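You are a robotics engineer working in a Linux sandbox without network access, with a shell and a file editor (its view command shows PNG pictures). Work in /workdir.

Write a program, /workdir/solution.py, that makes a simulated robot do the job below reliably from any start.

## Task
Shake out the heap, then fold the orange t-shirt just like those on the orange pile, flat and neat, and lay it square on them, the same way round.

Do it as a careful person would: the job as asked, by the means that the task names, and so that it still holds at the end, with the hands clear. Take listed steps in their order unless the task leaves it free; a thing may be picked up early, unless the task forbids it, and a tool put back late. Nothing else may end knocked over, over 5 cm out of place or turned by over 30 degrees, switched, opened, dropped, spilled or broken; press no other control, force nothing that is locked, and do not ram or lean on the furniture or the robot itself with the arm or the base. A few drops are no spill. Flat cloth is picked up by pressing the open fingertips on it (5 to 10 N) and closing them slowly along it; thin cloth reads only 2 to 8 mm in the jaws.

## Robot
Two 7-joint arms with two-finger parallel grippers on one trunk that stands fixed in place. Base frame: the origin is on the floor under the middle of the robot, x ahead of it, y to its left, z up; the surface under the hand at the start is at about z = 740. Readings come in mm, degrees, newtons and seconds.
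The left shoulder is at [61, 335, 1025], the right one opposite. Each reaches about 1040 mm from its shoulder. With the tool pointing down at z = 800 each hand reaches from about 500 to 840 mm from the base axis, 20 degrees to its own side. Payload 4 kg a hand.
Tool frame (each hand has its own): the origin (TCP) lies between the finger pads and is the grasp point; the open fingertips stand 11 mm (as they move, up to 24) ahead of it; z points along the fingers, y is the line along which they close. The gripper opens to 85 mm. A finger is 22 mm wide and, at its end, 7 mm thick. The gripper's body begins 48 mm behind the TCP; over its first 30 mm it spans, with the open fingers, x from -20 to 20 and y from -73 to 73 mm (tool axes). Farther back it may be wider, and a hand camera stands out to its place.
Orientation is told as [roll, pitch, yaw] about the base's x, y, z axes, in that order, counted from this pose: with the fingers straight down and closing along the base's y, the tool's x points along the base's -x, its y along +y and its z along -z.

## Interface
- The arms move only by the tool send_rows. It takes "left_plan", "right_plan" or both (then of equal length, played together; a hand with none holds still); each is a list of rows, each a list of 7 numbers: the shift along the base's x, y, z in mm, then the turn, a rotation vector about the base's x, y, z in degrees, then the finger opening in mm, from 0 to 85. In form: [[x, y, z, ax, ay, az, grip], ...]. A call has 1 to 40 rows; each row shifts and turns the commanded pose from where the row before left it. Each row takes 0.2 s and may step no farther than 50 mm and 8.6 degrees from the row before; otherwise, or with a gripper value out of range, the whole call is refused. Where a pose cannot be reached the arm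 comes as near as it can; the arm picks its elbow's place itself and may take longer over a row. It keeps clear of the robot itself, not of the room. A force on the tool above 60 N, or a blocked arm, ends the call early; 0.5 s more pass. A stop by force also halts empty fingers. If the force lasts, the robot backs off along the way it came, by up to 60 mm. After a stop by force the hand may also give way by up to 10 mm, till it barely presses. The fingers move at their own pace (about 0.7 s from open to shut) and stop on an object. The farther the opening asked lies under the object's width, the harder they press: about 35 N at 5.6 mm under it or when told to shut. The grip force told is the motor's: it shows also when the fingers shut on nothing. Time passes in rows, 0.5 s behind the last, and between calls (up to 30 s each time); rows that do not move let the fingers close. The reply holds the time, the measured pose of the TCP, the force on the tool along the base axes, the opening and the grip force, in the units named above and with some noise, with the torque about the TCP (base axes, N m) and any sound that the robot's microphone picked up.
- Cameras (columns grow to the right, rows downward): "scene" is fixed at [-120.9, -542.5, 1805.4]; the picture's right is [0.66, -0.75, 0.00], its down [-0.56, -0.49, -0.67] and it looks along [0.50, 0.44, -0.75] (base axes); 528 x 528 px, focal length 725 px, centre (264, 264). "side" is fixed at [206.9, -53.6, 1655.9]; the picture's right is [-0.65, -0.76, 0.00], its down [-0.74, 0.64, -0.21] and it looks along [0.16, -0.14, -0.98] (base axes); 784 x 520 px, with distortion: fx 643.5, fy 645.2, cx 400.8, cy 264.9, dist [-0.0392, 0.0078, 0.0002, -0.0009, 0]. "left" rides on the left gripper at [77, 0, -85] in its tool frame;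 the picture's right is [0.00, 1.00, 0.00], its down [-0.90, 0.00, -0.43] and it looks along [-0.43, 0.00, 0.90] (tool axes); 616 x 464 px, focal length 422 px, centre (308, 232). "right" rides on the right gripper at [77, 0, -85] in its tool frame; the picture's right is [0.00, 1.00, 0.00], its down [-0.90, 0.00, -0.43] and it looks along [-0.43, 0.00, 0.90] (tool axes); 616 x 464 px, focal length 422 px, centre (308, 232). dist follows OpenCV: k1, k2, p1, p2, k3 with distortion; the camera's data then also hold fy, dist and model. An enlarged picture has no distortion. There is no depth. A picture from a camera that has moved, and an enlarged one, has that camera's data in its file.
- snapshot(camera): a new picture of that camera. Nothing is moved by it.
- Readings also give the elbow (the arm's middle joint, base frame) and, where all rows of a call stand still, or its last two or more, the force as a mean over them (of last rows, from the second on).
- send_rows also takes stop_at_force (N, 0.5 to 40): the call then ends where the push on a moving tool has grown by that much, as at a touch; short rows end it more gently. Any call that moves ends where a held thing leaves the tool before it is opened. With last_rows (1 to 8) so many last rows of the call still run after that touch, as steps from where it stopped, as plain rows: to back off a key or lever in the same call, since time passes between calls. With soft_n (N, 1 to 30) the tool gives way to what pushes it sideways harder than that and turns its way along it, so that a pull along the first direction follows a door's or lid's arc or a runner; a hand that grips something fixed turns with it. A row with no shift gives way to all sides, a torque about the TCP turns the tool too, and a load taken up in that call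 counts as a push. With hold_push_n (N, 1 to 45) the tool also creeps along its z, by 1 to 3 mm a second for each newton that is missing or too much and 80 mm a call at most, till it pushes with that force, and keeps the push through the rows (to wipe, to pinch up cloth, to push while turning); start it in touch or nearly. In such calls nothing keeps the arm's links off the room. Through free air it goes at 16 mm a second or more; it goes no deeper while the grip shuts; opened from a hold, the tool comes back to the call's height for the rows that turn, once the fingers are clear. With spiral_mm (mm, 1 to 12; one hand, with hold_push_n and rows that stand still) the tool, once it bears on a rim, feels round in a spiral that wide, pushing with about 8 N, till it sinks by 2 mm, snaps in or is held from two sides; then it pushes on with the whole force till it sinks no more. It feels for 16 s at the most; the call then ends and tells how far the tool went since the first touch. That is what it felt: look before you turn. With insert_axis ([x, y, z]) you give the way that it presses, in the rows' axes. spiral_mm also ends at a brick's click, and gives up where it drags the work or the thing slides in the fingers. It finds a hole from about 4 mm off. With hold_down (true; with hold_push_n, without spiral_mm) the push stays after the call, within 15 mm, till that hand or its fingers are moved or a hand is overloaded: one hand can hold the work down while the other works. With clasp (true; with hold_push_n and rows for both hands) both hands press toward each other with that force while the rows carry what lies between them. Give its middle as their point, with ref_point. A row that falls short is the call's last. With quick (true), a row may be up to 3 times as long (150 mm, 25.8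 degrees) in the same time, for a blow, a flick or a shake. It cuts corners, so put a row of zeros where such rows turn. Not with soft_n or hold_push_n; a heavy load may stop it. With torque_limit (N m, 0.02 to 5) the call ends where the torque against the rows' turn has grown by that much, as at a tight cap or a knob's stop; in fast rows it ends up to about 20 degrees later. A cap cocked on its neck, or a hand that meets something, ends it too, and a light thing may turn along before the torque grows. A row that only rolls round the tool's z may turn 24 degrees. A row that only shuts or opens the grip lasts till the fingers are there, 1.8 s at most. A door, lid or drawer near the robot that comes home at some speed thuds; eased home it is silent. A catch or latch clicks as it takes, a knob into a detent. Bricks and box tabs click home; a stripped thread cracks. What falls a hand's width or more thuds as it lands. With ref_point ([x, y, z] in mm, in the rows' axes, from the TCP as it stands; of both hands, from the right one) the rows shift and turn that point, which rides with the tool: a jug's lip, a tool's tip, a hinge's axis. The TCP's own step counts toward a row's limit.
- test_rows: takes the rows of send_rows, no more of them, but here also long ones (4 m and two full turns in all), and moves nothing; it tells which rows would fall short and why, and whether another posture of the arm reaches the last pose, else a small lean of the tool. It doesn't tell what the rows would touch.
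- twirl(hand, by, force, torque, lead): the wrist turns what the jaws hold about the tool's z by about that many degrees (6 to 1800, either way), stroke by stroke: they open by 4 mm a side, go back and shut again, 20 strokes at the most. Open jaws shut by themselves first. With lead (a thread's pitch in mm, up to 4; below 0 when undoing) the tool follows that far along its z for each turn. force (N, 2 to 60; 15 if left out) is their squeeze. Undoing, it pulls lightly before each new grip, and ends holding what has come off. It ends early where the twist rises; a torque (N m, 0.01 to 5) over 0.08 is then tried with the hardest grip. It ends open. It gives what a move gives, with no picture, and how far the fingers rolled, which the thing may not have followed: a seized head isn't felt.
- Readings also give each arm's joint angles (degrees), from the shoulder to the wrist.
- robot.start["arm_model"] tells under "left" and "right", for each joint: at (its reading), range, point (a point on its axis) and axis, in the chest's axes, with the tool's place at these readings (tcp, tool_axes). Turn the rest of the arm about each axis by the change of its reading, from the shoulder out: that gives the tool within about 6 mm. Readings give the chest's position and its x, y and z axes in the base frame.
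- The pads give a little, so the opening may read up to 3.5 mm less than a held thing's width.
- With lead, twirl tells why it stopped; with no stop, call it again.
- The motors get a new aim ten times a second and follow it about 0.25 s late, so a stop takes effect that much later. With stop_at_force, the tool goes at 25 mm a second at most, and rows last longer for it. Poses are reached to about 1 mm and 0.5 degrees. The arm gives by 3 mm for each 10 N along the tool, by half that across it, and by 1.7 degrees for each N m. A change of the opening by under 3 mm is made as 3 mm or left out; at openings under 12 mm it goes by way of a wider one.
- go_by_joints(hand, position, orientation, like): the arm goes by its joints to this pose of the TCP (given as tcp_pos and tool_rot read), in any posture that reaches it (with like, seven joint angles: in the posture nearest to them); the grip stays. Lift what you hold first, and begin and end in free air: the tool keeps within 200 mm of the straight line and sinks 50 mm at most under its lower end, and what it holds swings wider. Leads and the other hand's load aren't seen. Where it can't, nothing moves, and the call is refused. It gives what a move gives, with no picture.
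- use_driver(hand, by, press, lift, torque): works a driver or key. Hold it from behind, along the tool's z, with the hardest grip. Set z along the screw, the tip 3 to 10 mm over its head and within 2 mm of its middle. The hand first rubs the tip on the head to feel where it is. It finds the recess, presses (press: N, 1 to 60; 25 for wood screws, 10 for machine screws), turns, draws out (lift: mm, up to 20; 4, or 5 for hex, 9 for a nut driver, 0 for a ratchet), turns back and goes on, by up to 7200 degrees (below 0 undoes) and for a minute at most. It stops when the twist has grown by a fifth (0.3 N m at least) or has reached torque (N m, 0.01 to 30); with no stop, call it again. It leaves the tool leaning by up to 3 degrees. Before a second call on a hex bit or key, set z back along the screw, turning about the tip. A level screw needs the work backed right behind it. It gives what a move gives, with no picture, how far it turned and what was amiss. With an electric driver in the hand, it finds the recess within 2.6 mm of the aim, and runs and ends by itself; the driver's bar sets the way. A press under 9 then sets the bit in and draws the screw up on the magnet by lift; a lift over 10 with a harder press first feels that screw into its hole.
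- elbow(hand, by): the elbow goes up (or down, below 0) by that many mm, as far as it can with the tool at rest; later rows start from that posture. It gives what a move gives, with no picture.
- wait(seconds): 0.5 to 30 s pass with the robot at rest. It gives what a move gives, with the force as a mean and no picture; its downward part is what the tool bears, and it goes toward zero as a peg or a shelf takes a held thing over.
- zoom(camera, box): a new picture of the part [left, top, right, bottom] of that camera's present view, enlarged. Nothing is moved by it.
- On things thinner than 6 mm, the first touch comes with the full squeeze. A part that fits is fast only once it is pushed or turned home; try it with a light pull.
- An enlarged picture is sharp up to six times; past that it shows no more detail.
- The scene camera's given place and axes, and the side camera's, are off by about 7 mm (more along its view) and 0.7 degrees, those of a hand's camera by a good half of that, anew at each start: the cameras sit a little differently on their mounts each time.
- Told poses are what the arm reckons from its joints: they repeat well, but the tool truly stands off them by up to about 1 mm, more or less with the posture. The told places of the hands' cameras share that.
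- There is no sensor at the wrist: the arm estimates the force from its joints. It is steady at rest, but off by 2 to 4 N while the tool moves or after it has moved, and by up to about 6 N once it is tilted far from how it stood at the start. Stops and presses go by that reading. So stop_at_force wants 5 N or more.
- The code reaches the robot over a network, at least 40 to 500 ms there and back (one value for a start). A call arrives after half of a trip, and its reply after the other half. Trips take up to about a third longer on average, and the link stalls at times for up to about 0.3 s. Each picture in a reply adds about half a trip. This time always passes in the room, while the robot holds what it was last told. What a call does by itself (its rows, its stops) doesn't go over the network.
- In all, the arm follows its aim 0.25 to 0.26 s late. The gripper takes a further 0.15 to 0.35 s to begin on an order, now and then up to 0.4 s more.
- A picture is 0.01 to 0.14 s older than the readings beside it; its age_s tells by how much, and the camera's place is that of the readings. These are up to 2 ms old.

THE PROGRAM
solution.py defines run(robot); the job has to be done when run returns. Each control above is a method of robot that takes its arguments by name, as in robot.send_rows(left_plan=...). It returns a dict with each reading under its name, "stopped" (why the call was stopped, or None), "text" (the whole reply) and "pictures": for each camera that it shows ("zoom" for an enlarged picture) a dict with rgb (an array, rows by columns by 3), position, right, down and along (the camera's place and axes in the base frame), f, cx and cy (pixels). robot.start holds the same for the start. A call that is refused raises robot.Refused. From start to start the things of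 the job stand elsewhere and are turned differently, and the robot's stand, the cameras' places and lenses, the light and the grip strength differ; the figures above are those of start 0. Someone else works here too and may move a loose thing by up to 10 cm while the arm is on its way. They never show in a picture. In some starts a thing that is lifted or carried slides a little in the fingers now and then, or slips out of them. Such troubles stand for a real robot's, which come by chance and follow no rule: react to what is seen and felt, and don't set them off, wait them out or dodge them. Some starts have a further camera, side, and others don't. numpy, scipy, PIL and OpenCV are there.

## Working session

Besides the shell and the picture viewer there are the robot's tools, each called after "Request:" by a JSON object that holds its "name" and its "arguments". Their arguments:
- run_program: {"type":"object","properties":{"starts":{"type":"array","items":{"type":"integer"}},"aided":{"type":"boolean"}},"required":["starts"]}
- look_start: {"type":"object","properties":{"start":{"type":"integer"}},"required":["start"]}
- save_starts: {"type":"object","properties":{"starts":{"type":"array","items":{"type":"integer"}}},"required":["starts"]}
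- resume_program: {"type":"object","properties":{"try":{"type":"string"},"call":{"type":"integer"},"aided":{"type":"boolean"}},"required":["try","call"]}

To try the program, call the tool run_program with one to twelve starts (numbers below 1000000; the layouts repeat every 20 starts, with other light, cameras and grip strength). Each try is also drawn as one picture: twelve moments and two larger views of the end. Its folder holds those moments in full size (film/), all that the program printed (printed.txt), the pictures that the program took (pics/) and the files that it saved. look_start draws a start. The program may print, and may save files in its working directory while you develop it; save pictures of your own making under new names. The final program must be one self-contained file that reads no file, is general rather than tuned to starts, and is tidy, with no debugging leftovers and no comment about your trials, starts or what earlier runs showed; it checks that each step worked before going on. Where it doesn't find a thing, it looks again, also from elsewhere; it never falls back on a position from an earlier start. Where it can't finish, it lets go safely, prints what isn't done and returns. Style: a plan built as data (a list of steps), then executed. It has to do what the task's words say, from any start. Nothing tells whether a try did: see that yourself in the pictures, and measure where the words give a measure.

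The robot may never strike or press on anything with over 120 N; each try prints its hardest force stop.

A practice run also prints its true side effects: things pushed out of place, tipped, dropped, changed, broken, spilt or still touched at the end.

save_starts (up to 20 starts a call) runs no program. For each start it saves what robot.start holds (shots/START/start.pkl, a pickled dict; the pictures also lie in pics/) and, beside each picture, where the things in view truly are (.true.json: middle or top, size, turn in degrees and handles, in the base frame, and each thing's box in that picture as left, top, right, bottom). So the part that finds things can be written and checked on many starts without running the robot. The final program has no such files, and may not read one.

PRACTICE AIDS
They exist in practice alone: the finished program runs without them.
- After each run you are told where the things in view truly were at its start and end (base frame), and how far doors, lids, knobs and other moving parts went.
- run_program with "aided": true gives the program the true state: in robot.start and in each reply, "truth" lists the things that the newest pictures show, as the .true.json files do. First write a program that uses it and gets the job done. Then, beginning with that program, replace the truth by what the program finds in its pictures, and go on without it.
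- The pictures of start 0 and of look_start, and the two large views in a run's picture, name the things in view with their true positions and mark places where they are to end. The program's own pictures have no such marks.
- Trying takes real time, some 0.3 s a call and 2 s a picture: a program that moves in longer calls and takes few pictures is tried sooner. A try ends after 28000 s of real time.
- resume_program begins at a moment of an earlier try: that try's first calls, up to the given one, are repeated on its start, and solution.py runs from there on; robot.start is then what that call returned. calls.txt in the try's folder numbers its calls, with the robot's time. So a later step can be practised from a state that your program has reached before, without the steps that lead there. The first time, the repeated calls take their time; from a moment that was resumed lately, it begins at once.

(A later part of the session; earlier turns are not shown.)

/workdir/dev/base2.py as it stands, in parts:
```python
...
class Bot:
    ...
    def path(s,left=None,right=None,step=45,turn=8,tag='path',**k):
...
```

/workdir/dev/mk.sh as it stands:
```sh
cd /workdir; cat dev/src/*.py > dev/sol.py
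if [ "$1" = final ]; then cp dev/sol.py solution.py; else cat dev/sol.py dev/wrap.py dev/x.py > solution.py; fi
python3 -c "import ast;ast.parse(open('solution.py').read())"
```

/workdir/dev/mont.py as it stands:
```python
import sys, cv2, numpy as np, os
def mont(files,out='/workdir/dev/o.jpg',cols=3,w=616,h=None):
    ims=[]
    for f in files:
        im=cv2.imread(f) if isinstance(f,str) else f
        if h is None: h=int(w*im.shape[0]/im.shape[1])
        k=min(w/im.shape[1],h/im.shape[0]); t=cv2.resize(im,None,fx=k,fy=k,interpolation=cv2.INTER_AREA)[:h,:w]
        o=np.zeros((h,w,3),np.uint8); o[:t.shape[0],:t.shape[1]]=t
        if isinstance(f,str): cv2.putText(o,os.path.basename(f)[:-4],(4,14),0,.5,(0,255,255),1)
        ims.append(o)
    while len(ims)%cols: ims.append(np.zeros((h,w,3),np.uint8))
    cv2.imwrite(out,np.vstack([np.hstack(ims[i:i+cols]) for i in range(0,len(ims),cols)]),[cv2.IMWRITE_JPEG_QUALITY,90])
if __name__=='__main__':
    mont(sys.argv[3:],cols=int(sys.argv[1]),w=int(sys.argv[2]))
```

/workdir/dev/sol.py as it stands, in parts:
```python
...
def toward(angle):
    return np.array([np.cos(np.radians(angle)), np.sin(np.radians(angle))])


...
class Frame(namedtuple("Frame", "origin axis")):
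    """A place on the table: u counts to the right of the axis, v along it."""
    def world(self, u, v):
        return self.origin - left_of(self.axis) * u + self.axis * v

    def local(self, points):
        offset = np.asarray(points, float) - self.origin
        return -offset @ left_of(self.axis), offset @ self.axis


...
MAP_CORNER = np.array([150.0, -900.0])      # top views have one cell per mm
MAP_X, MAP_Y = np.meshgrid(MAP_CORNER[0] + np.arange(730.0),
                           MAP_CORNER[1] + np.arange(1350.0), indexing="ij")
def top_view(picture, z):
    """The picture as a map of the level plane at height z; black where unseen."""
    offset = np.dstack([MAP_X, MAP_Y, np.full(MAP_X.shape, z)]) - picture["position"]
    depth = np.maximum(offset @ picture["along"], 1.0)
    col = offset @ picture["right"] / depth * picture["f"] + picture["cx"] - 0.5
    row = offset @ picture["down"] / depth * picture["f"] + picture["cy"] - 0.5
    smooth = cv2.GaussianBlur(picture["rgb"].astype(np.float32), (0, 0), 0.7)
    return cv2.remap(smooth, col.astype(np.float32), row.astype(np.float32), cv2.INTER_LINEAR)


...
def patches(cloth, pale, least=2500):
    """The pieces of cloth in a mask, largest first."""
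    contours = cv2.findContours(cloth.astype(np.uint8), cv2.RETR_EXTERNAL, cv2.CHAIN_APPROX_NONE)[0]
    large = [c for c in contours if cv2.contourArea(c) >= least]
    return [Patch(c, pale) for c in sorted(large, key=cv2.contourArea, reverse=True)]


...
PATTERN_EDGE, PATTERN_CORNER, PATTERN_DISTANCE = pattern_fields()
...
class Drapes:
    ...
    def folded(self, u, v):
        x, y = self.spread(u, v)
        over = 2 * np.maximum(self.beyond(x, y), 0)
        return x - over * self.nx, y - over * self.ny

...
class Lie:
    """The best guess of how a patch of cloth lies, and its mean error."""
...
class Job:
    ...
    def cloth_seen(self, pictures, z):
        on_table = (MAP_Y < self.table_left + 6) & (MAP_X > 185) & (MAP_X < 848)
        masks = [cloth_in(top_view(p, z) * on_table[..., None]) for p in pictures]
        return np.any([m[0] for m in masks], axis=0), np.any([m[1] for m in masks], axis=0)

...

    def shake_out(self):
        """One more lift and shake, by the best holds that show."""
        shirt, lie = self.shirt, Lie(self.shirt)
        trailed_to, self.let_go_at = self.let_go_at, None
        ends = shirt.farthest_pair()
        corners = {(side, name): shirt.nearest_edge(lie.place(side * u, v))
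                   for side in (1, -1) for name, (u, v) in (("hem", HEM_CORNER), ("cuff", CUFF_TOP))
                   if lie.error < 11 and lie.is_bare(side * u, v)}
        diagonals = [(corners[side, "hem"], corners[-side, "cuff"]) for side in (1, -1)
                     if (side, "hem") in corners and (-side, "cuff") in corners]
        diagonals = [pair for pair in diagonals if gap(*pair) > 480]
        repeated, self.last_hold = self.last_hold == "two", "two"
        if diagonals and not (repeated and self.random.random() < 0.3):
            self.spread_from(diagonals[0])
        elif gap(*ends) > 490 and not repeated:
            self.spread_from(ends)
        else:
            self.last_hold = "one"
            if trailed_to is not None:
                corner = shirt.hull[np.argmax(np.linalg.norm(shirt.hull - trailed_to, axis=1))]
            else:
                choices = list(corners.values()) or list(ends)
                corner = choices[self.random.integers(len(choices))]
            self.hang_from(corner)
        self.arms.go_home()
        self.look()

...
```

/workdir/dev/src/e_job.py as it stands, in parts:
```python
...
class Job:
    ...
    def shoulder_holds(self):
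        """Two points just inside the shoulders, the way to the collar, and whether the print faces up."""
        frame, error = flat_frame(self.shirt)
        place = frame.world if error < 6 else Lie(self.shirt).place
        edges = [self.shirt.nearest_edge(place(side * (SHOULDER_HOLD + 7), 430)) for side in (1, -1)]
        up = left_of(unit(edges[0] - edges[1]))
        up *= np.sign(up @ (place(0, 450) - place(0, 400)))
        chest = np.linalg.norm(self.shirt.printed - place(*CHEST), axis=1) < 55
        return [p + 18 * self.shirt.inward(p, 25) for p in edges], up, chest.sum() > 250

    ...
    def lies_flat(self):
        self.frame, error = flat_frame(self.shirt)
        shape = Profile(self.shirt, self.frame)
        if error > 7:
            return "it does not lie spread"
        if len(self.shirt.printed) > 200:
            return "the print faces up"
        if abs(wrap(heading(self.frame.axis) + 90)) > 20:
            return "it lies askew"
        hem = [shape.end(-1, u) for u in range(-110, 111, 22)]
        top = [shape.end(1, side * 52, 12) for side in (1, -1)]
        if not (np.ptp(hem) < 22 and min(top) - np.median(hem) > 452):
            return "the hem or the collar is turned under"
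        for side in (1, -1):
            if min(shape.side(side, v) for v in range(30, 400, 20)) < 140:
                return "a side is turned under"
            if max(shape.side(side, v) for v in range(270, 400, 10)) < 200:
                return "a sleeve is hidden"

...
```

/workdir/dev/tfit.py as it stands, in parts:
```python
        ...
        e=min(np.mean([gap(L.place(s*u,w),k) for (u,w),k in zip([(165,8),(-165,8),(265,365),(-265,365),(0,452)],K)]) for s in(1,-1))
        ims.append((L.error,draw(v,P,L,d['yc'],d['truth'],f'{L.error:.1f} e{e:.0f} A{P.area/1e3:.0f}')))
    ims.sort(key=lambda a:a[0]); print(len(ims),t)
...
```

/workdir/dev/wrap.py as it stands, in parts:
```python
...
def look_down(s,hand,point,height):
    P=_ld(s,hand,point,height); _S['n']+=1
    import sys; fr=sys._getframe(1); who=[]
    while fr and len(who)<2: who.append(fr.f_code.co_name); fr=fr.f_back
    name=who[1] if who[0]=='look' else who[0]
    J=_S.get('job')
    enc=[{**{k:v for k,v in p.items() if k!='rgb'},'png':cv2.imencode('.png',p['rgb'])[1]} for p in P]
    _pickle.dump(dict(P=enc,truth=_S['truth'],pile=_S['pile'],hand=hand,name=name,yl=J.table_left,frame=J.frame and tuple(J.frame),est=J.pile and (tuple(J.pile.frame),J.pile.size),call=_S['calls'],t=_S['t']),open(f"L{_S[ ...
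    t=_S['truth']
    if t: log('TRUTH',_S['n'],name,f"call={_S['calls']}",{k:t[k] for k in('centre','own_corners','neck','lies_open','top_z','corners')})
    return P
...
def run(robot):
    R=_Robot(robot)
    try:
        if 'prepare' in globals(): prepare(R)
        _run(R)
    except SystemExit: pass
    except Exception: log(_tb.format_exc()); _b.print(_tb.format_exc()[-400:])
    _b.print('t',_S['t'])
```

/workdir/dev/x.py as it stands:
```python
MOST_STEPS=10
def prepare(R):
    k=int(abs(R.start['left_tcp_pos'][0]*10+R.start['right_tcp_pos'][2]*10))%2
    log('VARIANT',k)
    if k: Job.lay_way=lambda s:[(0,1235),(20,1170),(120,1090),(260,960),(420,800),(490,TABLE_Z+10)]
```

Request:
{"name": "run_program", "arguments": {"starts": [0,1,2,3,4,7,8,9,11,14,15,18], "aided": true}}

```text
start 0: the program ran to its end; ended at 14 s after 5 calls; force stops 0; side effects: none; picture: runs/014_start0/film.png
truly, at the start (base frame, mm): orange t-shirt middle [418.0, -88.0, 775.0], its own corners (two of the hem, then the upper outer ends) [[499.0, -92.0, 742.0], [423.0, -111.0, 741.0], [401.0, 10.0, 741.0], [479.0, -161.0, 743.0]], the middle of its top edge [327.0, -35.0, 741.0], 17% lying open; folded orange t-shirt middle [473.0, -492.0, 771.0], turned -75.0 degrees; folded orange t-shirt middle [483.0, -479.0, 750.0], turned -77.0 degrees
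truly, at the end (base frame, mm): orange t-shirt middle [418.0, -88.0, 775.0], its own corners (two of the hem, then the upper outer ends) [[499.0, -92.0, 742.0], [423.0, -111.0, 741.0], [401.0, 10.0, 741.0], [479.0, -161.0, 743.0]], the middle of its top edge [327.0, -35.0, 741.0], 17% lying open; folded orange t-shirt middle [473.0, -492.0, 771.0], turned -75.0 degrees; folded orange t-shirt middle [483.0, -479.0, 750.0], turned -77.0 degrees
, 640)
  File "solution.py", line 940, in look_down
    P=_ld(s,hand,point,height); _S['n']+=1
  File "solution.py", line 502, in look_down
    pictures = [self.robot.snapshot(camera=hand)["pictures"][hand]]
                ~~~~~~~~~~~~~~~~~~~^^^^^^^^^^^^^
  File "solution.py", line 927, in f
    _S['calls']+=1; s.keep(L); _S['t']=L['t']
                                       ~^^^^^
KeyError: 't'

t 13.3

start 1: the program ran to its end; ended at 12 s after 5 calls; force stops 0; side effects: none; picture: runs/014_start1/film.png
truly, at the start (base frame, mm): orange t-shirt middle [417.0, -16.0, 777.0], its own corners (two of the hem, then the upper outer ends) [[405.0, 52.0, 742.0], [435.0, 8.0, 742.0], [427.0, -127.0, 741.0], [354.0, -2.0, 745.0]], the middle of its top edge [410.0, -50.0, 797.0], 16% lying open; folded orange t-shirt middle [404.0, -440.0, 771.0], turned -77.0 degrees; folded orange t-shirt middle [415.0, -427.0, 750.0], turned -80.0 degrees
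truly, at the end (base frame, mm): orange t-shirt middle [417.0, -16.0, 777.0], its own corners (two of the hem, then the upper outer ends) [[405.0, 52.0, 742.0], [435.0, 8.0, 742.0], [427.0, -127.0, 741.0], [354.0, -2.0, 745.0]], the middle of its top edge [410.0, -50.0, 797.0], 16% lying open; folded orange t-shirt middle [404.0, -440.0, 771.0], turned -77.0 degrees; folded orange t-shirt middle [415.0, -427.0, 750.0], turned -80.0 degrees; yellow plug middle [439.0, -849.0, 745.0], turned -90.0 degrees
, 640)
  File "solution.py", line 940, in look_down
    P=_ld(s,hand,point,height); _S['n']+=1
  File "solution.py", line 502, in look_down
    pictures = [self.robot.snapshot(camera=hand)["pictures"][hand]]
                ~~~~~~~~~~~~~~~~~~~^^^^^^^^^^^^^
  File "solution.py", line 927, in f
    _S['calls']+=1; s.keep(L); _S['t']=L['t']
                                       ~^^^^^
KeyError: 't'

t 12.2

start 2: the program ran to its end; ended at 23 s after 5 calls; force stops 0; side effects: none; picture: runs/014_start2/film.png
truly, at the start (base frame, mm): orange t-shirt middle [436.0, -118.0, 775.0], its own corners (two of the hem, then the upper outer ends) [[355.0, -113.0, 742.0], [431.0, -95.0, 741.0], [453.0, -216.0, 741.0], [375.0, -45.0, 743.0]], the middle of its top edge [527.0, -171.0, 741.0], 17% lying open; folded orange t-shirt middle [376.0, -553.0, 771.0], turned -82.0 degrees; folded orange t-shirt middle [388.0, -542.0, 750.0], turned -85.0 degrees
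truly, at the end (base frame, mm): orange t-shirt middle [436.0, -118.0, 775.0], its own corners (two of the hem, then the upper outer ends) [[355.0, -113.0, 742.0], [431.0, -95.0, 741.0], [453.0, -216.0, 741.0], [375.0, -45.0, 743.0]], the middle of its top edge [527.0, -171.0, 741.0], 17% lying open; folded orange t-shirt middle [376.0, -553.0, 771.0], turned -82.0 degrees; folded orange t-shirt middle [388.0, -542.0, 750.0], turned -85.0 degrees
, 640)
  File "solution.py", line 940, in look_down
    P=_ld(s,hand,point,height); _S['n']+=1
  File "solution.py", line 502, in look_down
    pictures = [self.robot.snapshot(camera=hand)["pictures"][hand]]
                ~~~~~~~~~~~~~~~~~~~^^^^^^^^^^^^^
  File "solution.py", line 927, in f
    _S['calls']+=1; s.keep(L); _S['t']=L['t']
                                       ~^^^^^
KeyError: 't'

t 22.4

start 3: the program ran to its end; ended at 22 s after 5 calls; force stops 0; side effects: none; picture: runs/014_start3/film.png
truly, at the start (base frame, mm): orange t-shirt middle [417.0, -116.0, 777.0], its own corners (two of the hem, then the upper outer ends) [[405.0, -48.0, 742.0], [435.0, -92.0, 742.0], [427.0, -227.0, 741.0], [354.0, -102.0, 745.0]], the middle of its top edge [410.0, -150.0, 797.0], 16% lying open; folded orange t-shirt middle [425.0, -543.0, 771.0], turned -69.0 degrees; folded orange t-shirt middle [433.0, -531.0, 750.0], turned -72.0 degrees
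truly, at the end (base frame, mm): orange t-shirt middle [417.0, -116.0, 777.0], its own corners (two of the hem, then the upper outer ends) [[405.0, -48.0, 742.0], [435.0, -92.0, 742.0], [427.0, -227.0, 741.0], [354.0, -102.0, 745.0]], the middle of its top edge [410.0, -150.0, 797.0], 16% lying open; folded orange t-shirt middle [425.0, -543.0, 771.0], turned -69.0 degrees; folded orange t-shirt middle [433.0, -531.0, 750.0], turned -72.0 degrees
, 640)
  File "solution.py", line 940, in look_down
    P=_ld(s,hand,point,height); _S['n']+=1
  File "solution.py", line 502, in look_down
    pictures = [self.robot.snapshot(camera=hand)["pictures"][hand]]
                ~~~~~~~~~~~~~~~~~~~^^^^^^^^^^^^^
  File "solution.py", line 927, in f
    _S['calls']+=1; s.keep(L); _S['t']=L['t']
                                       ~^^^^^
KeyError: 't'

t 21.3

start 4: the program ran to its end; ended at 12 s after 5 calls; force stops 0; side effects: none; picture: runs/014_start4/film.png
truly, at the start (base frame, mm): orange t-shirt middle [436.0, -18.0, 775.0], its own corners (two of the hem, then the upper outer ends) [[355.0, -13.0, 742.0], [431.0, 5.0, 741.0], [453.0, -116.0, 741.0], [375.0, 55.0, 743.0]], the middle of its top edge [527.0, -71.0, 741.0], 17% lying open; folded orange t-shirt middle [513.0, -468.0, 771.0], turned -85.0 degrees; folded orange t-shirt middle [525.0, -460.0, 750.0], turned -87.0 degrees
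truly, at the end (base frame, mm): orange t-shirt middle [436.0, -18.0, 775.0], its own corners (two of the hem, then the upper outer ends) [[355.0, -13.0, 742.0], [431.0, 5.0, 741.0], [453.0, -116.0, 741.0], [375.0, 55.0, 743.0]], the middle of its top edge [527.0, -71.0, 741.0], 17% lying open; folded orange t-shirt middle [513.0, -468.0, 771.0], turned -85.0 degrees; folded orange t-shirt middle [525.0, -460.0, 750.0], turned -87.0 degrees; yellow plug middle [439.0, -849.0, 745.0], turned -90.0 degrees
, 640)
  File "solution.py", line 940, in look_down
    P=_ld(s,hand,point,height); _S['n']+=1
  File "solution.py", line 502, in look_down
    pictures = [self.robot.snapshot(camera=hand)["pictures"][hand]]
                ~~~~~~~~~~~~~~~~~~~^^^^^^^^^^^^^
  File "solution.py", line 927, in f
    _S['calls']+=1; s.keep(L); _S['t']=L['t']
                                       ~^^^^^
KeyError: 't'

t 11.5

start 7: the program ran to its end; ended at 12 s after 5 calls; force stops 0; side effects: none; picture: runs/014_start7/film.png
truly, at the start (base frame, mm): orange t-shirt middle [437.0, -40.0, 777.0], its own corners (two of the hem, then the upper outer ends) [[449.0, -108.0, 742.0], [419.0, -63.0, 742.0], [427.0, 71.0, 741.0], [500.0, -54.0, 745.0]], the middle of its top edge [444.0, -6.0, 797.0], 17% lying open; folded orange t-shirt middle [518.0, -438.0, 771.0], turned -102.0 degrees; folded orange t-shirt middle [528.0, -441.0, 750.0], turned -105.0 degrees
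truly, at the end (base frame, mm): orange t-shirt middle [437.0, -40.0, 777.0], its own corners (two of the hem, then the upper outer ends) [[449.0, -108.0, 742.0], [419.0, -63.0, 742.0], [427.0, 71.0, 741.0], [500.0, -54.0, 745.0]], the middle of its top edge [444.0, -6.0, 797.0], 17% lying open; folded orange t-shirt middle [518.0, -438.0, 771.0], turned -102.0 degrees; folded orange t-shirt middle [528.0, -441.0, 750.0], turned -105.0 degrees; yellow plug middle [439.0, -849.0, 745.0], turned -90.0 degrees
, 640)
  File "solution.py", line 940, in look_down
    P=_ld(s,hand,point,height); _S['n']+=1
  File "solution.py", line 502, in look_down
    pictures = [self.robot.snapshot(camera=hand)["pictures"][hand]]
                ~~~~~~~~~~~~~~~~~~~^^^^^^^^^^^^^
  File "solution.py", line 927, in f
    _S['calls']+=1; s.keep(L); _S['t']=L['t']
                                       ~^^^^^
KeyError: 't'

t 11.7

start 8: the program ran to its end; ended at 13 s after 5 calls; force stops 0; side effects: none; picture: runs/014_start8/film.png
truly, at the start (base frame, mm): orange t-shirt middle [417.0, -16.0, 777.0], its own corners (two of the hem, then the upper outer ends) [[405.0, 52.0, 742.0], [435.0, 8.0, 742.0], [427.0, -127.0, 741.0], [354.0, -2.0, 745.0]], the middle of its top edge [410.0, -50.0, 797.0], 16% lying open; folded orange t-shirt middle [466.0, -461.0, 771.0], turned -88.0 degrees; folded orange t-shirt middle [475.0, -456.0, 750.0], turned -91.0 degrees
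truly, at the end (base frame, mm): orange t-shirt middle [417.0, -16.0, 777.0], its own corners (two of the hem, then the upper outer ends) [[405.0, 52.0, 742.0], [435.0, 8.0, 742.0], [427.0, -127.0, 741.0], [354.0, -2.0, 745.0]], the middle of its top edge [410.0, -50.0, 797.0], 16% lying open; folded orange t-shirt middle [466.0, -461.0, 771.0], turned -88.0 degrees; folded orange t-shirt middle [475.0, -456.0, 750.0], turned -91.0 degrees; yellow plug middle [439.0, -849.0, 745.0], turned -90.0 degrees
, 640)
  File "solution.py", line 940, in look_down
    P=_ld(s,hand,point,height); _S['n']+=1
  File "solution.py", line 502, in look_down
    pictures = [self.robot.snapshot(camera=hand)["pictures"][hand]]
                ~~~~~~~~~~~~~~~~~~~^^^^^^^^^^^^^
  File "solution.py", line 927, in f
    _S['calls']+=1; s.keep(L); _S['t']=L['t']
                                       ~^^^^^
KeyError: 't'

t 12.5

start 9: the program ran to its end; ended at 23 s after 5 calls; force stops 0; side effects: none; picture: runs/014_start9/film.png
truly, at the start (base frame, mm): orange t-shirt middle [437.0, -140.0, 777.0], its own corners (two of the hem, then the upper outer ends) [[449.0, -208.0, 742.0], [419.0, -163.0, 742.0], [427.0, -29.0, 741.0], [500.0, -154.0, 745.0]], the middle of its top edge [444.0, -106.0, 797.0], 17% lying open; folded orange t-shirt middle [441.0, -547.0, 771.0], turned -96.0 degrees; folded orange t-shirt middle [450.0, -549.0, 750.0], turned -98.0 degrees
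truly, at the end (base frame, mm): orange t-shirt middle [437.0, -140.0, 777.0], its own corners (two of the hem, then the upper outer ends) [[449.0, -208.0, 742.0], [419.0, -163.0, 742.0], [427.0, -29.0, 741.0], [500.0, -154.0, 745.0]], the middle of its top edge [444.0, -106.0, 797.0], 17% lying open; folded orange t-shirt middle [441.0, -547.0, 771.0], turned -96.0 degrees; folded orange t-shirt middle [450.0, -549.0, 750.0], turned -98.0 degrees
, 640)
  File "solution.py", line 940, in look_down
    P=_ld(s,hand,point,height); _S['n']+=1
  File "solution.py", line 502, in look_down
    pictures = [self.robot.snapshot(camera=hand)["pictures"][hand]]
                ~~~~~~~~~~~~~~~~~~~^^^^^^^^^^^^^
  File "solution.py", line 927, in f
    _S['calls']+=1; s.keep(L); _S['t']=L['t']
                                       ~^^^^^
KeyError: 't'

t 22.4

start 11: the program ran to its end; ended at 12 s after 5 calls; force stops 0; side effects: none; picture: runs/014_start11/film.png
truly, at the start (base frame, mm): orange t-shirt middle [418.0, -38.0, 775.0], its own corners (two of the hem, then the upper outer ends) [[499.0, -43.0, 742.0], [423.0, -61.0, 741.0], [401.0, 60.0, 741.0], [479.0, -111.0, 743.0]], the middle of its top edge [327.0, 15.0, 741.0], 17% lying open; folded orange t-shirt middle [498.0, -453.0, 771.0], turned -76.0 degrees; folded orange t-shirt middle [508.0, -440.0, 750.0], turned -78.0 degrees
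truly, at the end (base frame, mm): orange t-shirt middle [418.0, -38.0, 775.0], its own corners (two of the hem, then the upper outer ends) [[499.0, -43.0, 742.0], [423.0, -61.0, 741.0], [401.0, 60.0, 741.0], [479.0, -111.0, 743.0]], the middle of its top edge [327.0, 15.0, 741.0], 17% lying open; folded orange t-shirt middle [498.0, -453.0, 771.0], turned -76.0 degrees; folded orange t-shirt middle [508.0, -440.0, 750.0], turned -78.0 degrees; yellow plug middle [439.0, -849.0, 745.0], turned -90.0 degrees
, 640)
  File "solution.py", line 940, in look_down
    P=_ld(s,hand,point,height); _S['n']+=1
  File "solution.py", line 502, in look_down
    pictures = [self.robot.snapshot(camera=hand)["pictures"][hand]]
                ~~~~~~~~~~~~~~~~~~~^^^^^^^^^^^^^
  File "solution.py", line 927, in f
    _S['calls']+=1; s.keep(L); _S['t']=L['t']
                                       ~^^^^^
KeyError: 't'

t 11.5

start 14: the program ran to its end; ended at 15 s after 5 calls; force stops 0; side effects: none; picture: runs/014_start14/film.png
truly, at the start (base frame, mm): orange t-shirt middle [417.0, -116.0, 777.0], its own corners (two of the hem, then the upper outer ends) [[405.0, -48.0, 742.0], [435.0, -92.0, 742.0], [427.0, -227.0, 741.0], [354.0, -102.0, 745.0]], the middle of its top edge [410.0, -150.0, 797.0], 16% lying open; folded orange t-shirt middle [425.0, -556.0, 771.0], turned -90.0 degrees; folded orange t-shirt middle [433.0, -553.0, 750.0], turned -92.0 degrees
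truly, at the end (base frame, mm): orange t-shirt middle [417.0, -116.0, 777.0], its own corners (two of the hem, then the upper outer ends) [[405.0, -48.0, 742.0], [435.0, -92.0, 742.0], [427.0, -227.0, 741.0], [354.0, -102.0, 745.0]], the middle of its top edge [410.0, -150.0, 797.0], 16% lying open; folded orange t-shirt middle [425.0, -556.0, 771.0], turned -90.0 degrees; folded orange t-shirt middle [433.0, -553.0, 750.0], turned -92.0 degrees
, 640)
  File "solution.py", line 940, in look_down
    P=_ld(s,hand,point,height); _S['n']+=1
  File "solution.py", line 502, in look_down
    pictures = [self.robot.snapshot(camera=hand)["pictures"][hand]]
                ~~~~~~~~~~~~~~~~~~~^^^^^^^^^^^^^
  File "solution.py", line 927, in f
    _S['calls']+=1; s.keep(L); _S['t']=L['t']
                                       ~^^^^^
KeyError: 't'

t 14.1

start 15: the program ran to its end; ended at 16 s after 5 calls; force stops 0; side effects: none; picture: runs/014_start15/film.png
truly, at the start (base frame, mm): orange t-shirt middle [417.0, -116.0, 777.0], its own corners (two of the hem, then the upper outer ends) [[405.0, -48.0, 742.0], [435.0, -92.0, 742.0], [427.0, -227.0, 741.0], [354.0, -102.0, 745.0]], the middle of its top edge [410.0, -150.0, 797.0], 16% lying open; folded orange t-shirt middle [490.0, -550.0, 771.0], turned -88.0 degrees; folded orange t-shirt middle [499.0, -545.0, 750.0], turned -90.0 degrees
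truly, at the end (base frame, mm): orange t-shirt middle [417.0, -116.0, 777.0], its own corners (two of the hem, then the upper outer ends) [[405.0, -48.0, 742.0], [435.0, -92.0, 742.0], [427.0, -227.0, 741.0], [354.0, -102.0, 745.0]], the middle of its top edge [410.0, -150.0, 797.0], 16% lying open; folded orange t-shirt middle [490.0, -550.0, 771.0], turned -88.0 degrees; folded orange t-shirt middle [499.0, -545.0, 750.0], turned -90.0 degrees
, 640)
  File "solution.py", line 940, in look_down
    P=_ld(s,hand,point,height); _S['n']+=1
  File "solution.py", line 502, in look_down
    pictures = [self.robot.snapshot(camera=hand)["pictures"][hand]]
                ~~~~~~~~~~~~~~~~~~~^^^^^^^^^^^^^
  File "solution.py", line 927, in f
    _S['calls']+=1; s.keep(L); _S['t']=L['t']
                                       ~^^^^^
KeyError: 't'

t 14.9

start 18: the program ran to its end; ended at 22 s after 5 calls; force stops 0; side effects: none; picture: runs/014_start18/film.png
truly, at the start (base frame, mm): orange t-shirt middle [418.0, -138.0, 775.0], its own corners (two of the hem, then the upper outer ends) [[499.0, -143.0, 742.0], [423.0, -161.0, 741.0], [401.0, -40.0, 741.0], [479.0, -211.0, 743.0]], the middle of its top edge [327.0, -85.0, 741.0], 17% lying open; folded orange t-shirt middle [367.0, -577.0, 771.0], turned -88.0 degrees; folded orange t-shirt middle [376.0, -572.0, 750.0], turned -91.0 degrees
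truly, at the end (base frame, mm): orange t-shirt middle [418.0, -138.0, 775.0], its own corners (two of the hem, then the upper outer ends) [[499.0, -143.0, 742.0], [423.0, -161.0, 741.0], [401.0, -40.0, 741.0], [479.0, -211.0, 743.0]], the middle of its top edge [327.0, -85.0, 741.0], 17% lying open; folded orange t-shirt middle [367.0, -577.0, 771.0], turned -88.0 degrees; folded orange t-shirt middle [376.0, -572.0, 750.0], turned -91.0 degrees
, 640)
  File "solution.py", line 940, in look_down
    P=_ld(s,hand,point,height); _S['n']+=1
  File "solution.py", line 502, in look_down
    pictures = [self.robot.snapshot(camera=hand)["pictures"][hand]]
                ~~~~~~~~~~~~~~~~~~~^^^^^^^^^^^^^
  File "solution.py", line 927, in f
    _S['calls']+=1; s.keep(L); _S['t']=L['t']
                                       ~^^^^^
KeyError: 't'

t 21.9
```

```bash
cd /workdir && sed -i "s/_S\['t'\]=L\['t'\]/_S['t']=L.get('t',_S['t'])/; s/_b.print(_tb.format_exc()\[-400:\])/_b.print(_tb.format_exc()[-120:])/" dev/wrap.py && sed -i 's/place = frame.world if error < 6 else/place = frame.world if error < 7.5 and self.shirt.area > 145000 else/; s/        if error > 7:/        if error > 7.5:/' dev/src/e_job.py && sed -i 's/MOST_STEPS=10/MOST_STEPS=2/' dev/x.py && bash dev/mk.sh; rm -rf runs/014_start*/pics
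```

```text
(no output)
```

Request:
{"name": "run_program", "arguments": {"starts": [9], "aided": true}}

```text
start 9: the program ran to its end; ended at 104 s after 36 calls; force stops 0; side effects: none; picture: runs/015_start9/film.png
truly, at the start (base frame, mm): orange t-shirt middle [437.0, -140.0, 777.0], its own corners (two of the hem, then the upper outer ends) [[449.0, -208.0, 742.0], [419.0, -163.0, 742.0], [427.0, -29.0, 741.0], [500.0, -154.0, 745.0]], the middle of its top edge [444.0, -106.0, 797.0], 17% lying open; folded orange t-shirt middle [441.0, -547.0, 771.0], turned -96.0 degrees; folded orange t-shirt middle [450.0, -549.0, 750.0], turned -98.0 degrees
truly, at the end (base frame, mm): orange t-shirt middle [621.0, 66.0, 762.0], its own corners (two of the hem, then the upper outer ends) [[608.0, -20.0, 741.0], [566.0, -33.0, 742.0], [548.0, 22.0, 741.0], [562.0, 13.0, 760.0]], the middle of its top edge [637.0, 48.0, 742.0], 20% lying open; folded orange t-shirt middle [441.0, -547.0, 771.0], turned -96.0 degrees; folded orange t-shirt middle [450.0, -549.0, 750.0], turned -98.0 degrees
t 104.1
```

```bash
cd /workdir; sed -E 's/ F\[[^]]*\]//g' runs/015_start9/log.txt | cut -c1-210
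cat > dev/v.py <<'E'
import sys,glob,pickle,re; sys.path.insert(0,'/workdir/dev')
from mont import mont
exec(open('/workdir/dev/sol.py').read())
np.set_printoptions(precision=1,suppress=True)
def px(p): return int(round(p[1]-MAP_CORNER[1])),int(round(p[0]-MAP_CORNER[0]))
def load(f):
    d=pickle.load(open(f,'rb'))
    for p in d['P']: p['rgb']=cv2.imdecode(p['png'],1)
    return d
def job(d):
    J=Job.__new__(Job); J.table_left=d['yl']; J.frame=d['frame'] and Frame(*d['frame']); J.random=np.random.default_rng(1); return J
def pile_frame(d):
    t=d['pile']; return Frame(np.array(t['centre'][:2]),toward(t['yaw']+90))
def shirt(d,z=746):
    J=job(d); c,p=J.cloth_seen(d['P'],z)
    if d['est']:
        u,v=Frame(*d['est'][0]).local(np.dstack([MAP_X,MAP_Y])); c&=(np.abs(u)>140)|(np.abs(v)>160)
    P=patches(c,p,8000); J.shirt=P[0] if P else None
    return J
def merged(d,z=746):
    a,b=[top_view(p,z) for p in d['P'][:2]]
    q=d['P'][0]; m=np.zeros(q['rgb'].shape,'u1'); m[285:,:165]=255; m[285:,435:]=255
    k=top_view({**q,'rgb':m},z)>100
    return np.where(k,b,a)
def tile(f,fit=True,txt=None):
    d=load(f)
    if d['hand']=='right':
        z=795 if 'lies' in d['name'] else 780
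        o=np.ascontiguousarray(merged(d,z).clip(0,255).astype('u1')[:,:,::-1])
        if d['pile']:
            F=pile_frame(d); cv2.polylines(o,[np.array([px(F.world(a*107.5,b*122)) for a,b in((1,1),(1,-1),(-1,-1),(-1,1))])],True,(255,255,0),1); c=F.origin
        else: c=np.array(d['P'][0]['position'][:2])
        if d['truth']:
            for p in d['truth']['corners']: cv2.circle(o,px(p),3,(255,0,0),-1)
        o=np.pad(o,((200,200),(200,200),(0,0))); a,b=px(c)
        o=cv2.resize(o[b:b+400,a:a+400][::-1,::-1],(640,640))
    else:
        o=np.ascontiguousarray(merged(d).clip(0,255).astype('u1')[:,:,::-1]); yc=(d['yl'] or 300)-300; extra=''
        if fit and d['yl'] and d['name']=='shake_out':
            J=shirt(d)
            if J.shirt:
                L=Lie(J.shirt); extra=f' {L.error:.1f}'
                if L.error<14: cv2.polylines(o,[np.array([px(p) for p in np.vstack(L.drape.folded(*PATTERN_EDGE.T)).T])],True,(255,255,255),2)
        if d['truth']:
            for p,c in zip(d['truth']['own_corners']+[d['truth']['neck']],[(255,0,0)]*2+[(0,255,0)]*2+[(255,0,255)]): cv2.circle(o,px(p),6,c,-1)
        o=np.ascontiguousarray(o[30:670,px((0,yc-320))[0]:px((0,yc+320))[0]][::-1,::-1])
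        d['name']+=extra
    o=np.ascontiguousarray(o)
    cv2.putText(o,txt or f"{re.search(r'start(\d+)',f)[1]}:{re.search(r'/L(\d+)',f)[1]} {d['name']}",(8,630),0,1.2,(255,255,255),3)
    return o
def runs(r): return sorted(glob.glob(f'/workdir/runs/{r}_start*'),key=lambda s:int(s.split('start')[1]))
if __name__=='__main__':
    r,pat,cols=sys.argv[1],sys.argv[2],int(sys.argv[3]); rows=len(sys.argv)>4
    T=[]
    for d in runs(r):
        t=[tile(f) for f in sorted(glob.glob(d+'/L*.pkl')) if re.search(pat,f)]
        if rows: t=(t+[np.zeros((640,640,3),'u1')]*cols)[:cols]
        T+=t
    mont(T,cols=cols,w=min(640,1920//cols))
E
python3 dev/v.py 015 . 5
```

```text
VARIANT 1
#1 go_by_joints unwind<survey t=4.2 r=2  | l [ 400  500 1022] [  0   0 110] w85.2 j[-26  12   1  98   0  70  97] 
#2 go_by_joints unwind<survey t=17.4 r=7  | r [ 400 -500 1022] [   0    0 -110] w85.2 j[-27  12   0  98   0  71  96] 
#3  travel<look_down<look_down<find_table<survey t=20.0 r=8  | l [ 428  240 1172] [  0   0 150] w85.2 j[  5  10 -12  73   2  98  14] 
#4  look_down<look_down<find_table<survey t=22.2 r=9  | l [ 455  -20 1270] [   0   25 -180] w85.2 j[ 45  22 -16  42  27 101 -50] 
#6  set_grip<look_down<look_down<find_table<survey t=24.6 r=11  | l [ 456  -20 1270] [  0  25 180] w0.0 j[ 45  22 -16  43  27 100 -50] 
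TRUTH 1 find_table call=7 {'centre': [437.0, -140.0, 777.0], 'own_corners': [[449.0, -208.0, 742.0], [419.0, -163.0, 742.0], [427.0, -29.0, 741.0], [500.0, -154.0, 745.0]], 'neck': [444.0, -106.0, 797.0], 'lies
#8  travel<go_home<survey t=30.2 r=15  | l [ 401  500 1022] [  0   0 110] w84.8 j[-36  12 -12  98   2  71  94] 
#9  travel<look_down<look_down<find_pile<survey t=32.3 r=16  | r [ 408 -524 1022] [   0    0 -150] w85.2 j[-25  14   6  95  -1  71  61] 
#10  look_down<look_down<find_pile<survey t=34.1 r=17  | r [ 415 -549 1101] [   0   25 -180] w85.2 j[-33   0  12 102 -20  61  52] 
#12  set_grip<look_down<look_down<find_pile<survey t=36.4 r=19  | r [ 416 -548 1101] [   0   25 -180] w0.0 j[-33   0  12 102 -20  61  51] 
TRUTH 2 find_pile call=13 {'centre': [437.0, -140.0, 777.0], 'own_corners': [[449.0, -208.0, 742.0], [419.0, -163.0, 742.0], [427.0, -29.0, 741.0], [500.0, -154.0, 745.0]], 'neck': [444.0, -106.0, 797.0], 'lies
#14  travel<go_home<find_pile<survey t=40.4 r=22  | r [ 400 -500 1022] [   0    0 -110] w85.2 j[-29  12  -3  98   1  71  96] 
#15  travel<look_down<look_down<look<survey t=43.7 r=23  | l [ 428  198 1173] [  0   0 150] w84.8 j[  2  12 -24  70   5  98   5] 
#16  look_down<look_down<look<survey t=47.4 r=24  | l [ 456 -109 1269] [  0  25 180] w84.8 j[ 58  43 -14   4  38 118 -45] 
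#18  set_grip<look_down<look_down<look<survey t=49.9 r=26  | l [ 456 -109 1270] [  0  25 180] w0.0 j[ 58  43 -14   4  38 118 -45] 
TRUTH 3 survey call=19 {'centre': [437.0, -140.0, 777.0], 'own_corners': [[449.0, -208.0, 742.0], [419.0, -163.0, 742.0], [427.0, -29.0, 741.0], [500.0, -154.0, 745.0]], 'neck': [444.0, -106.0, 797.0], 'lies_op
#20  travel<look<survey t=53.5 r=28  | l [ 430  141 1042] [  0   0 130] w85.2 j[ -1  19 -39  88  12  76  11] 
>>> t=54 real=28 call=20 survey: done
#21  travel<pinch<hang_from<shake_out t=57.0 r=31  | l [ 454 -211  787] [ 0  0 94] w40.8 j[ 42  68 -36  47  34  73  17] 
#22  pinch<hang_from<shake_out t=58.7 r=39  | l [ 455 -212  778] [ 0  0 94] w40.0 j[ 42  69 -36  47  34  72  17] 
#23  pinch<hang_from<shake_out t=66.5 r=79  | l [ 453 -212  778] [ 0  0 94] w7.6 j[ 42  69 -35  47  34  72  17] 
#24  travel<trail<hang_from<shake_out t=70.6 r=94  | l [ 423  -97 1374] [-14  34 106] w7.2 j[ 33  21 -41  32  24  94  12] 
#25  shake<trail<hang_from<shake_out t=75.8 r=110  | l [ 422  -97 1375] [-14  34 106] w7.2 j[ 32  21 -43  33  26  93  12] 
#26  travel<trail<hang_from<shake_out t=82.2 r=132  | l [694 107 786] [  0   0 110] w6.8 j[  8  68 -35  46  34  73  36] 
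#27  set_grip<let_go<trail<hang_from<shake_out t=83.7 r=138  | l [695 108 787] [  0   0 110] w50.4 j[  8  68 -35  46  34  73  36] 
#28  let_go<trail<hang_from<shake_out t=85.6 r=143  | l [695 107 912] [  0   0 110] w50.4 j[ 10  62 -38  35  33  89  40] 
#29  travel<go_home<shake_out t=89.6 r=144  | l [ 400  501 1022] [  0   0 110] w85.2 j[-69  20 -57  97  17  73  79] | r [ 400 -500 1022] [   0    0 -110] w85.2 j[-29  12  -3  98   1  71  96] 
#30 go_by_joints unwind<go_home<shake_out t=93.0 r=146  | l [ 400  500 1022] [  0   0 110] w85.2 j[-28  12  -1  98   0  70  97] 
#31  travel<look_down<look_down<look<shake_out t=95.6 r=147  | l [ 428  195 1173] [  0   0 150] w85.2 j[  8  12 -16  71   3  98   6] 
#32  look_down<look_down<look<shake_out t=98.2 r=148  | l [ 456 -108 1270] [  0  25 180] w85.2 j[ 58  41 -10   7  32 116 -46] 
#34  set_grip<look_down<look_down<look<shake_out t=100.5 r=149  | l [ 456 -107 1270] [  0  25 180] w0.0 j[ 58  41  -9   7  32 116 -46] 
TRUTH 4 shake_out call=35 {'centre': [621.0, 66.0, 762.0], 'own_corners': [[608.0, -20.0, 741.0], [566.0, -33.0, 742.0], [548.0, 22.0, 741.0], [562.0, 13.0, 760.0]], 'neck': [637.0, 48.0, 742.0], 'lies_open': 0
#36  travel<look<shake_out t=104.1 r=152  | l [ 430  142 1042] [  0   0 130] w84.8 j[  6  17 -27  89   8  76  15] 
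>>> t=104 real=152 call=36 shake out: the shoulders do not lie free yet
>>> t=104 real=152 call=36 Not done: shake out, lay flat, fold far side, fold near side, fold in half, stack
```

View /workdir/dev/o.jpg

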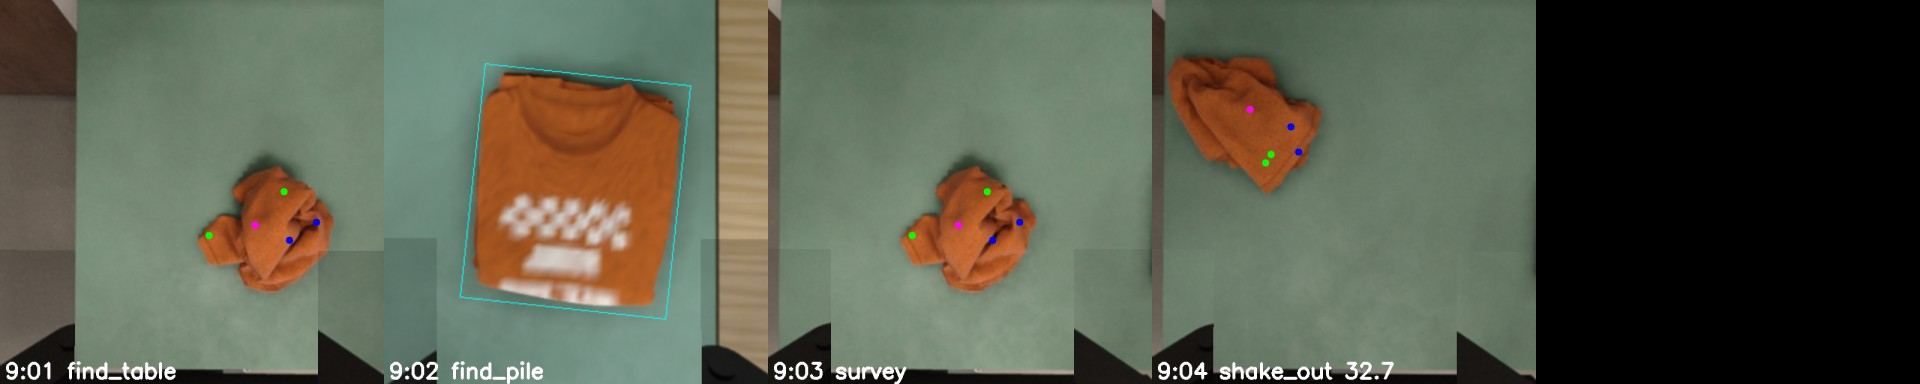

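```bash
cd /workdir; ls; ls dev dev/src runs | head -100; wc -l dev/src/*.py; cat dev/mk.sh; cat dev/x.py; cat dev/wrap.py
```

```text
dev
pics
runs
shots
solution.py
start0
dev:
all_left.jpg
all_right.jpg
all_scene.jpg
all_side.jpg
base0.py
base1.py
base2.py
base3.py
base4.py
base5.py
e1.py
e10.py
e11.py
e12.py
e13.py
e2.py
e3.py
e4.py
e5.py
e6.py
e7.py
e8.py
e9.py
kin.py
mk.sh
mont.py
o.jpg
o0.jpg
o1.jpg
ov.py
rect.py
show.sh
sol.py
src
t.py
tfit.py
v.py
viewlook.py
wrap.py
x.py

dev/src:
a_head.py
b_vision.py
c_pattern.py
d_arms.py
e_job.py

runs:
002_start0
003_start0
003_start1
003_start2
003_start7
004_start0
004_start1
004_start11
004_start14
004_start17
004_start18
004_start2
004_start3
004_start4
004_start7
004_start8
004_start9
005_start1
006_start1
007_start1
008_start1
009_start1
010_start1
011_start1
012_start1
013_start1
014_start0
014_start1
014_start11
014_start14
014_start15
014_start18
014_start2
014_start3
014_start4
014_start7
014_start8
014_start9
015_start9
   56 dev/src/a_head.py
   85 dev/src/b_vision.py
  175 dev/src/c_pattern.py
  189 dev/src/d_arms.py
  404 dev/src/e_job.py
  909 total
cd /workdir; cat dev/src/*.py > dev/sol.py
if [ "$1" = final ]; then cp dev/sol.py solution.py; else cat dev/sol.py dev/wrap.py dev/x.py > solution.py; fi
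python3 -c "import ast;ast.parse(open('solution.py').read())"
MOST_STEPS=2
def prepare(R):
    k=int(abs(R.start['left_tcp_pos'][0]*10+R.start['right_tcp_pos'][2]*10))%2
    log('VARIANT',k)
    if k: Job.lay_way=lambda s:[(0,1235),(20,1170),(120,1090),(260,960),(420,800),(490,TABLE_Z+10)]

# ======== practice wrapper
import time as _time, pickle as _pickle, builtins as _b, traceback as _tb
_L=open('log.txt','a'); _T0=_time.time(); _S=dict(calls=0,n=0,truth=None,pile=None,t=0,stage='')
def log(*a): _b.print(*a,file=_L,flush=True)
def print(*a): log('>>>',f"t={_S['t']:.0f} real={_time.time()-_T0:.0f} call={_S['calls']}",*a)
class _Robot:
    def __init__(s,r): s.r=r; s.start=r.start; s.Refused=r.Refused; s.keep(r.start); _S['t']=r.start['t']
    def keep(s,r):
        for t in r.get('truth') or []:
            if t['name']=='orange t-shirt': _S['truth']=t
            if t['name']=='folded orange t-shirt' and t['centre'][2]>765: _S['pile']=t
    def __getattr__(s,n):
        def f(**k):
            import sys
            try: L=getattr(s.r,n)(**k)
            except s.Refused as e: log('REFUSED',n,e); raise
            _S['calls']+=1; s.keep(L); _S['t']=L.get('t',_S['t'])
            if n not in('snapshot','zoom'):
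                who=[]; fr=sys._getframe(1)
                while fr and len(who)<5:
                    if fr.f_code.co_name not in('send','move','f','run','_run','w'): who.append(fr.f_code.co_name)
                    if fr.f_code.co_name=='run': break
                    fr=fr.f_back
                hs=[h for h in HANDS if h+'_plan' in k or k.get('hand')==h]
                log(f"#{_S['calls']} {n if n!='send_rows' else ''} {'<'.join(who)} t={L['t']} r={_time.time()-_T0:.0f} {'STOP '+L['stopped'][:90] if L['stopped'] and 'stop_at_force' not in k else ''}",*[f"| {h[0]} {np.round(L[h+'_tcp_pos']).astype(int)} {np.round(L[h+'_tool_rot']).astype(int)} F{L[h+'_force']} w{L[h+'_grip_width']} j{np.round(L[h+'_joint angles']).astype(int)}" for h in hs],[l[:200] for l in L['text'].split('\n') if 'reach' in l or 'sound' in l or 'heard' in l] or '')
            return L
        return f
_ld=Arms.look_down
def look_down(s,hand,point,height):
    P=_ld(s,hand,point,height); _S['n']+=1
    import sys; fr=sys._getframe(1); who=[]
    while fr and len(who)<2: who.append(fr.f_code.co_name); fr=fr.f_back
    name=who[1] if who[0]=='look' else who[0]
    J=_S.get('job')
    enc=[{**{k:v for k,v in p.items() if k!='rgb'},'png':cv2.imencode('.png',p['rgb'])[1]} for p in P]
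    _pickle.dump(dict(P=enc,truth=_S['truth'],pile=_S['pile'],hand=hand,name=name,yl=J.table_left,frame=J.frame and tuple(J.frame),est=J.pile and (tuple(J.pile.frame),J.pile.size),call=_S['calls'],t=_S['t']),open(f"L{_S['n']:02d}_{name}.pkl",'wb'))
    t=_S['truth']
    if t: log('TRUTH',_S['n'],name,f"call={_S['calls']}",{k:t[k] for k in('centre','own_corners','neck','lies_open','top_z','corners')})
    return P
Arms.look_down=look_down
_ji=Job.__init__
def _init(s,r): _ji(s,r); _S['job']=s
Job.__init__=_init
_run=run
def run(robot):
    R=_Robot(robot)
    try:
        if 'prepare' in globals(): prepare(R)
        _run(R)
    except SystemExit: pass
    except Exception: log(_tb.format_exc()); _b.print(_tb.format_exc()[-120:])
    _b.print('t',_S['t'])
```

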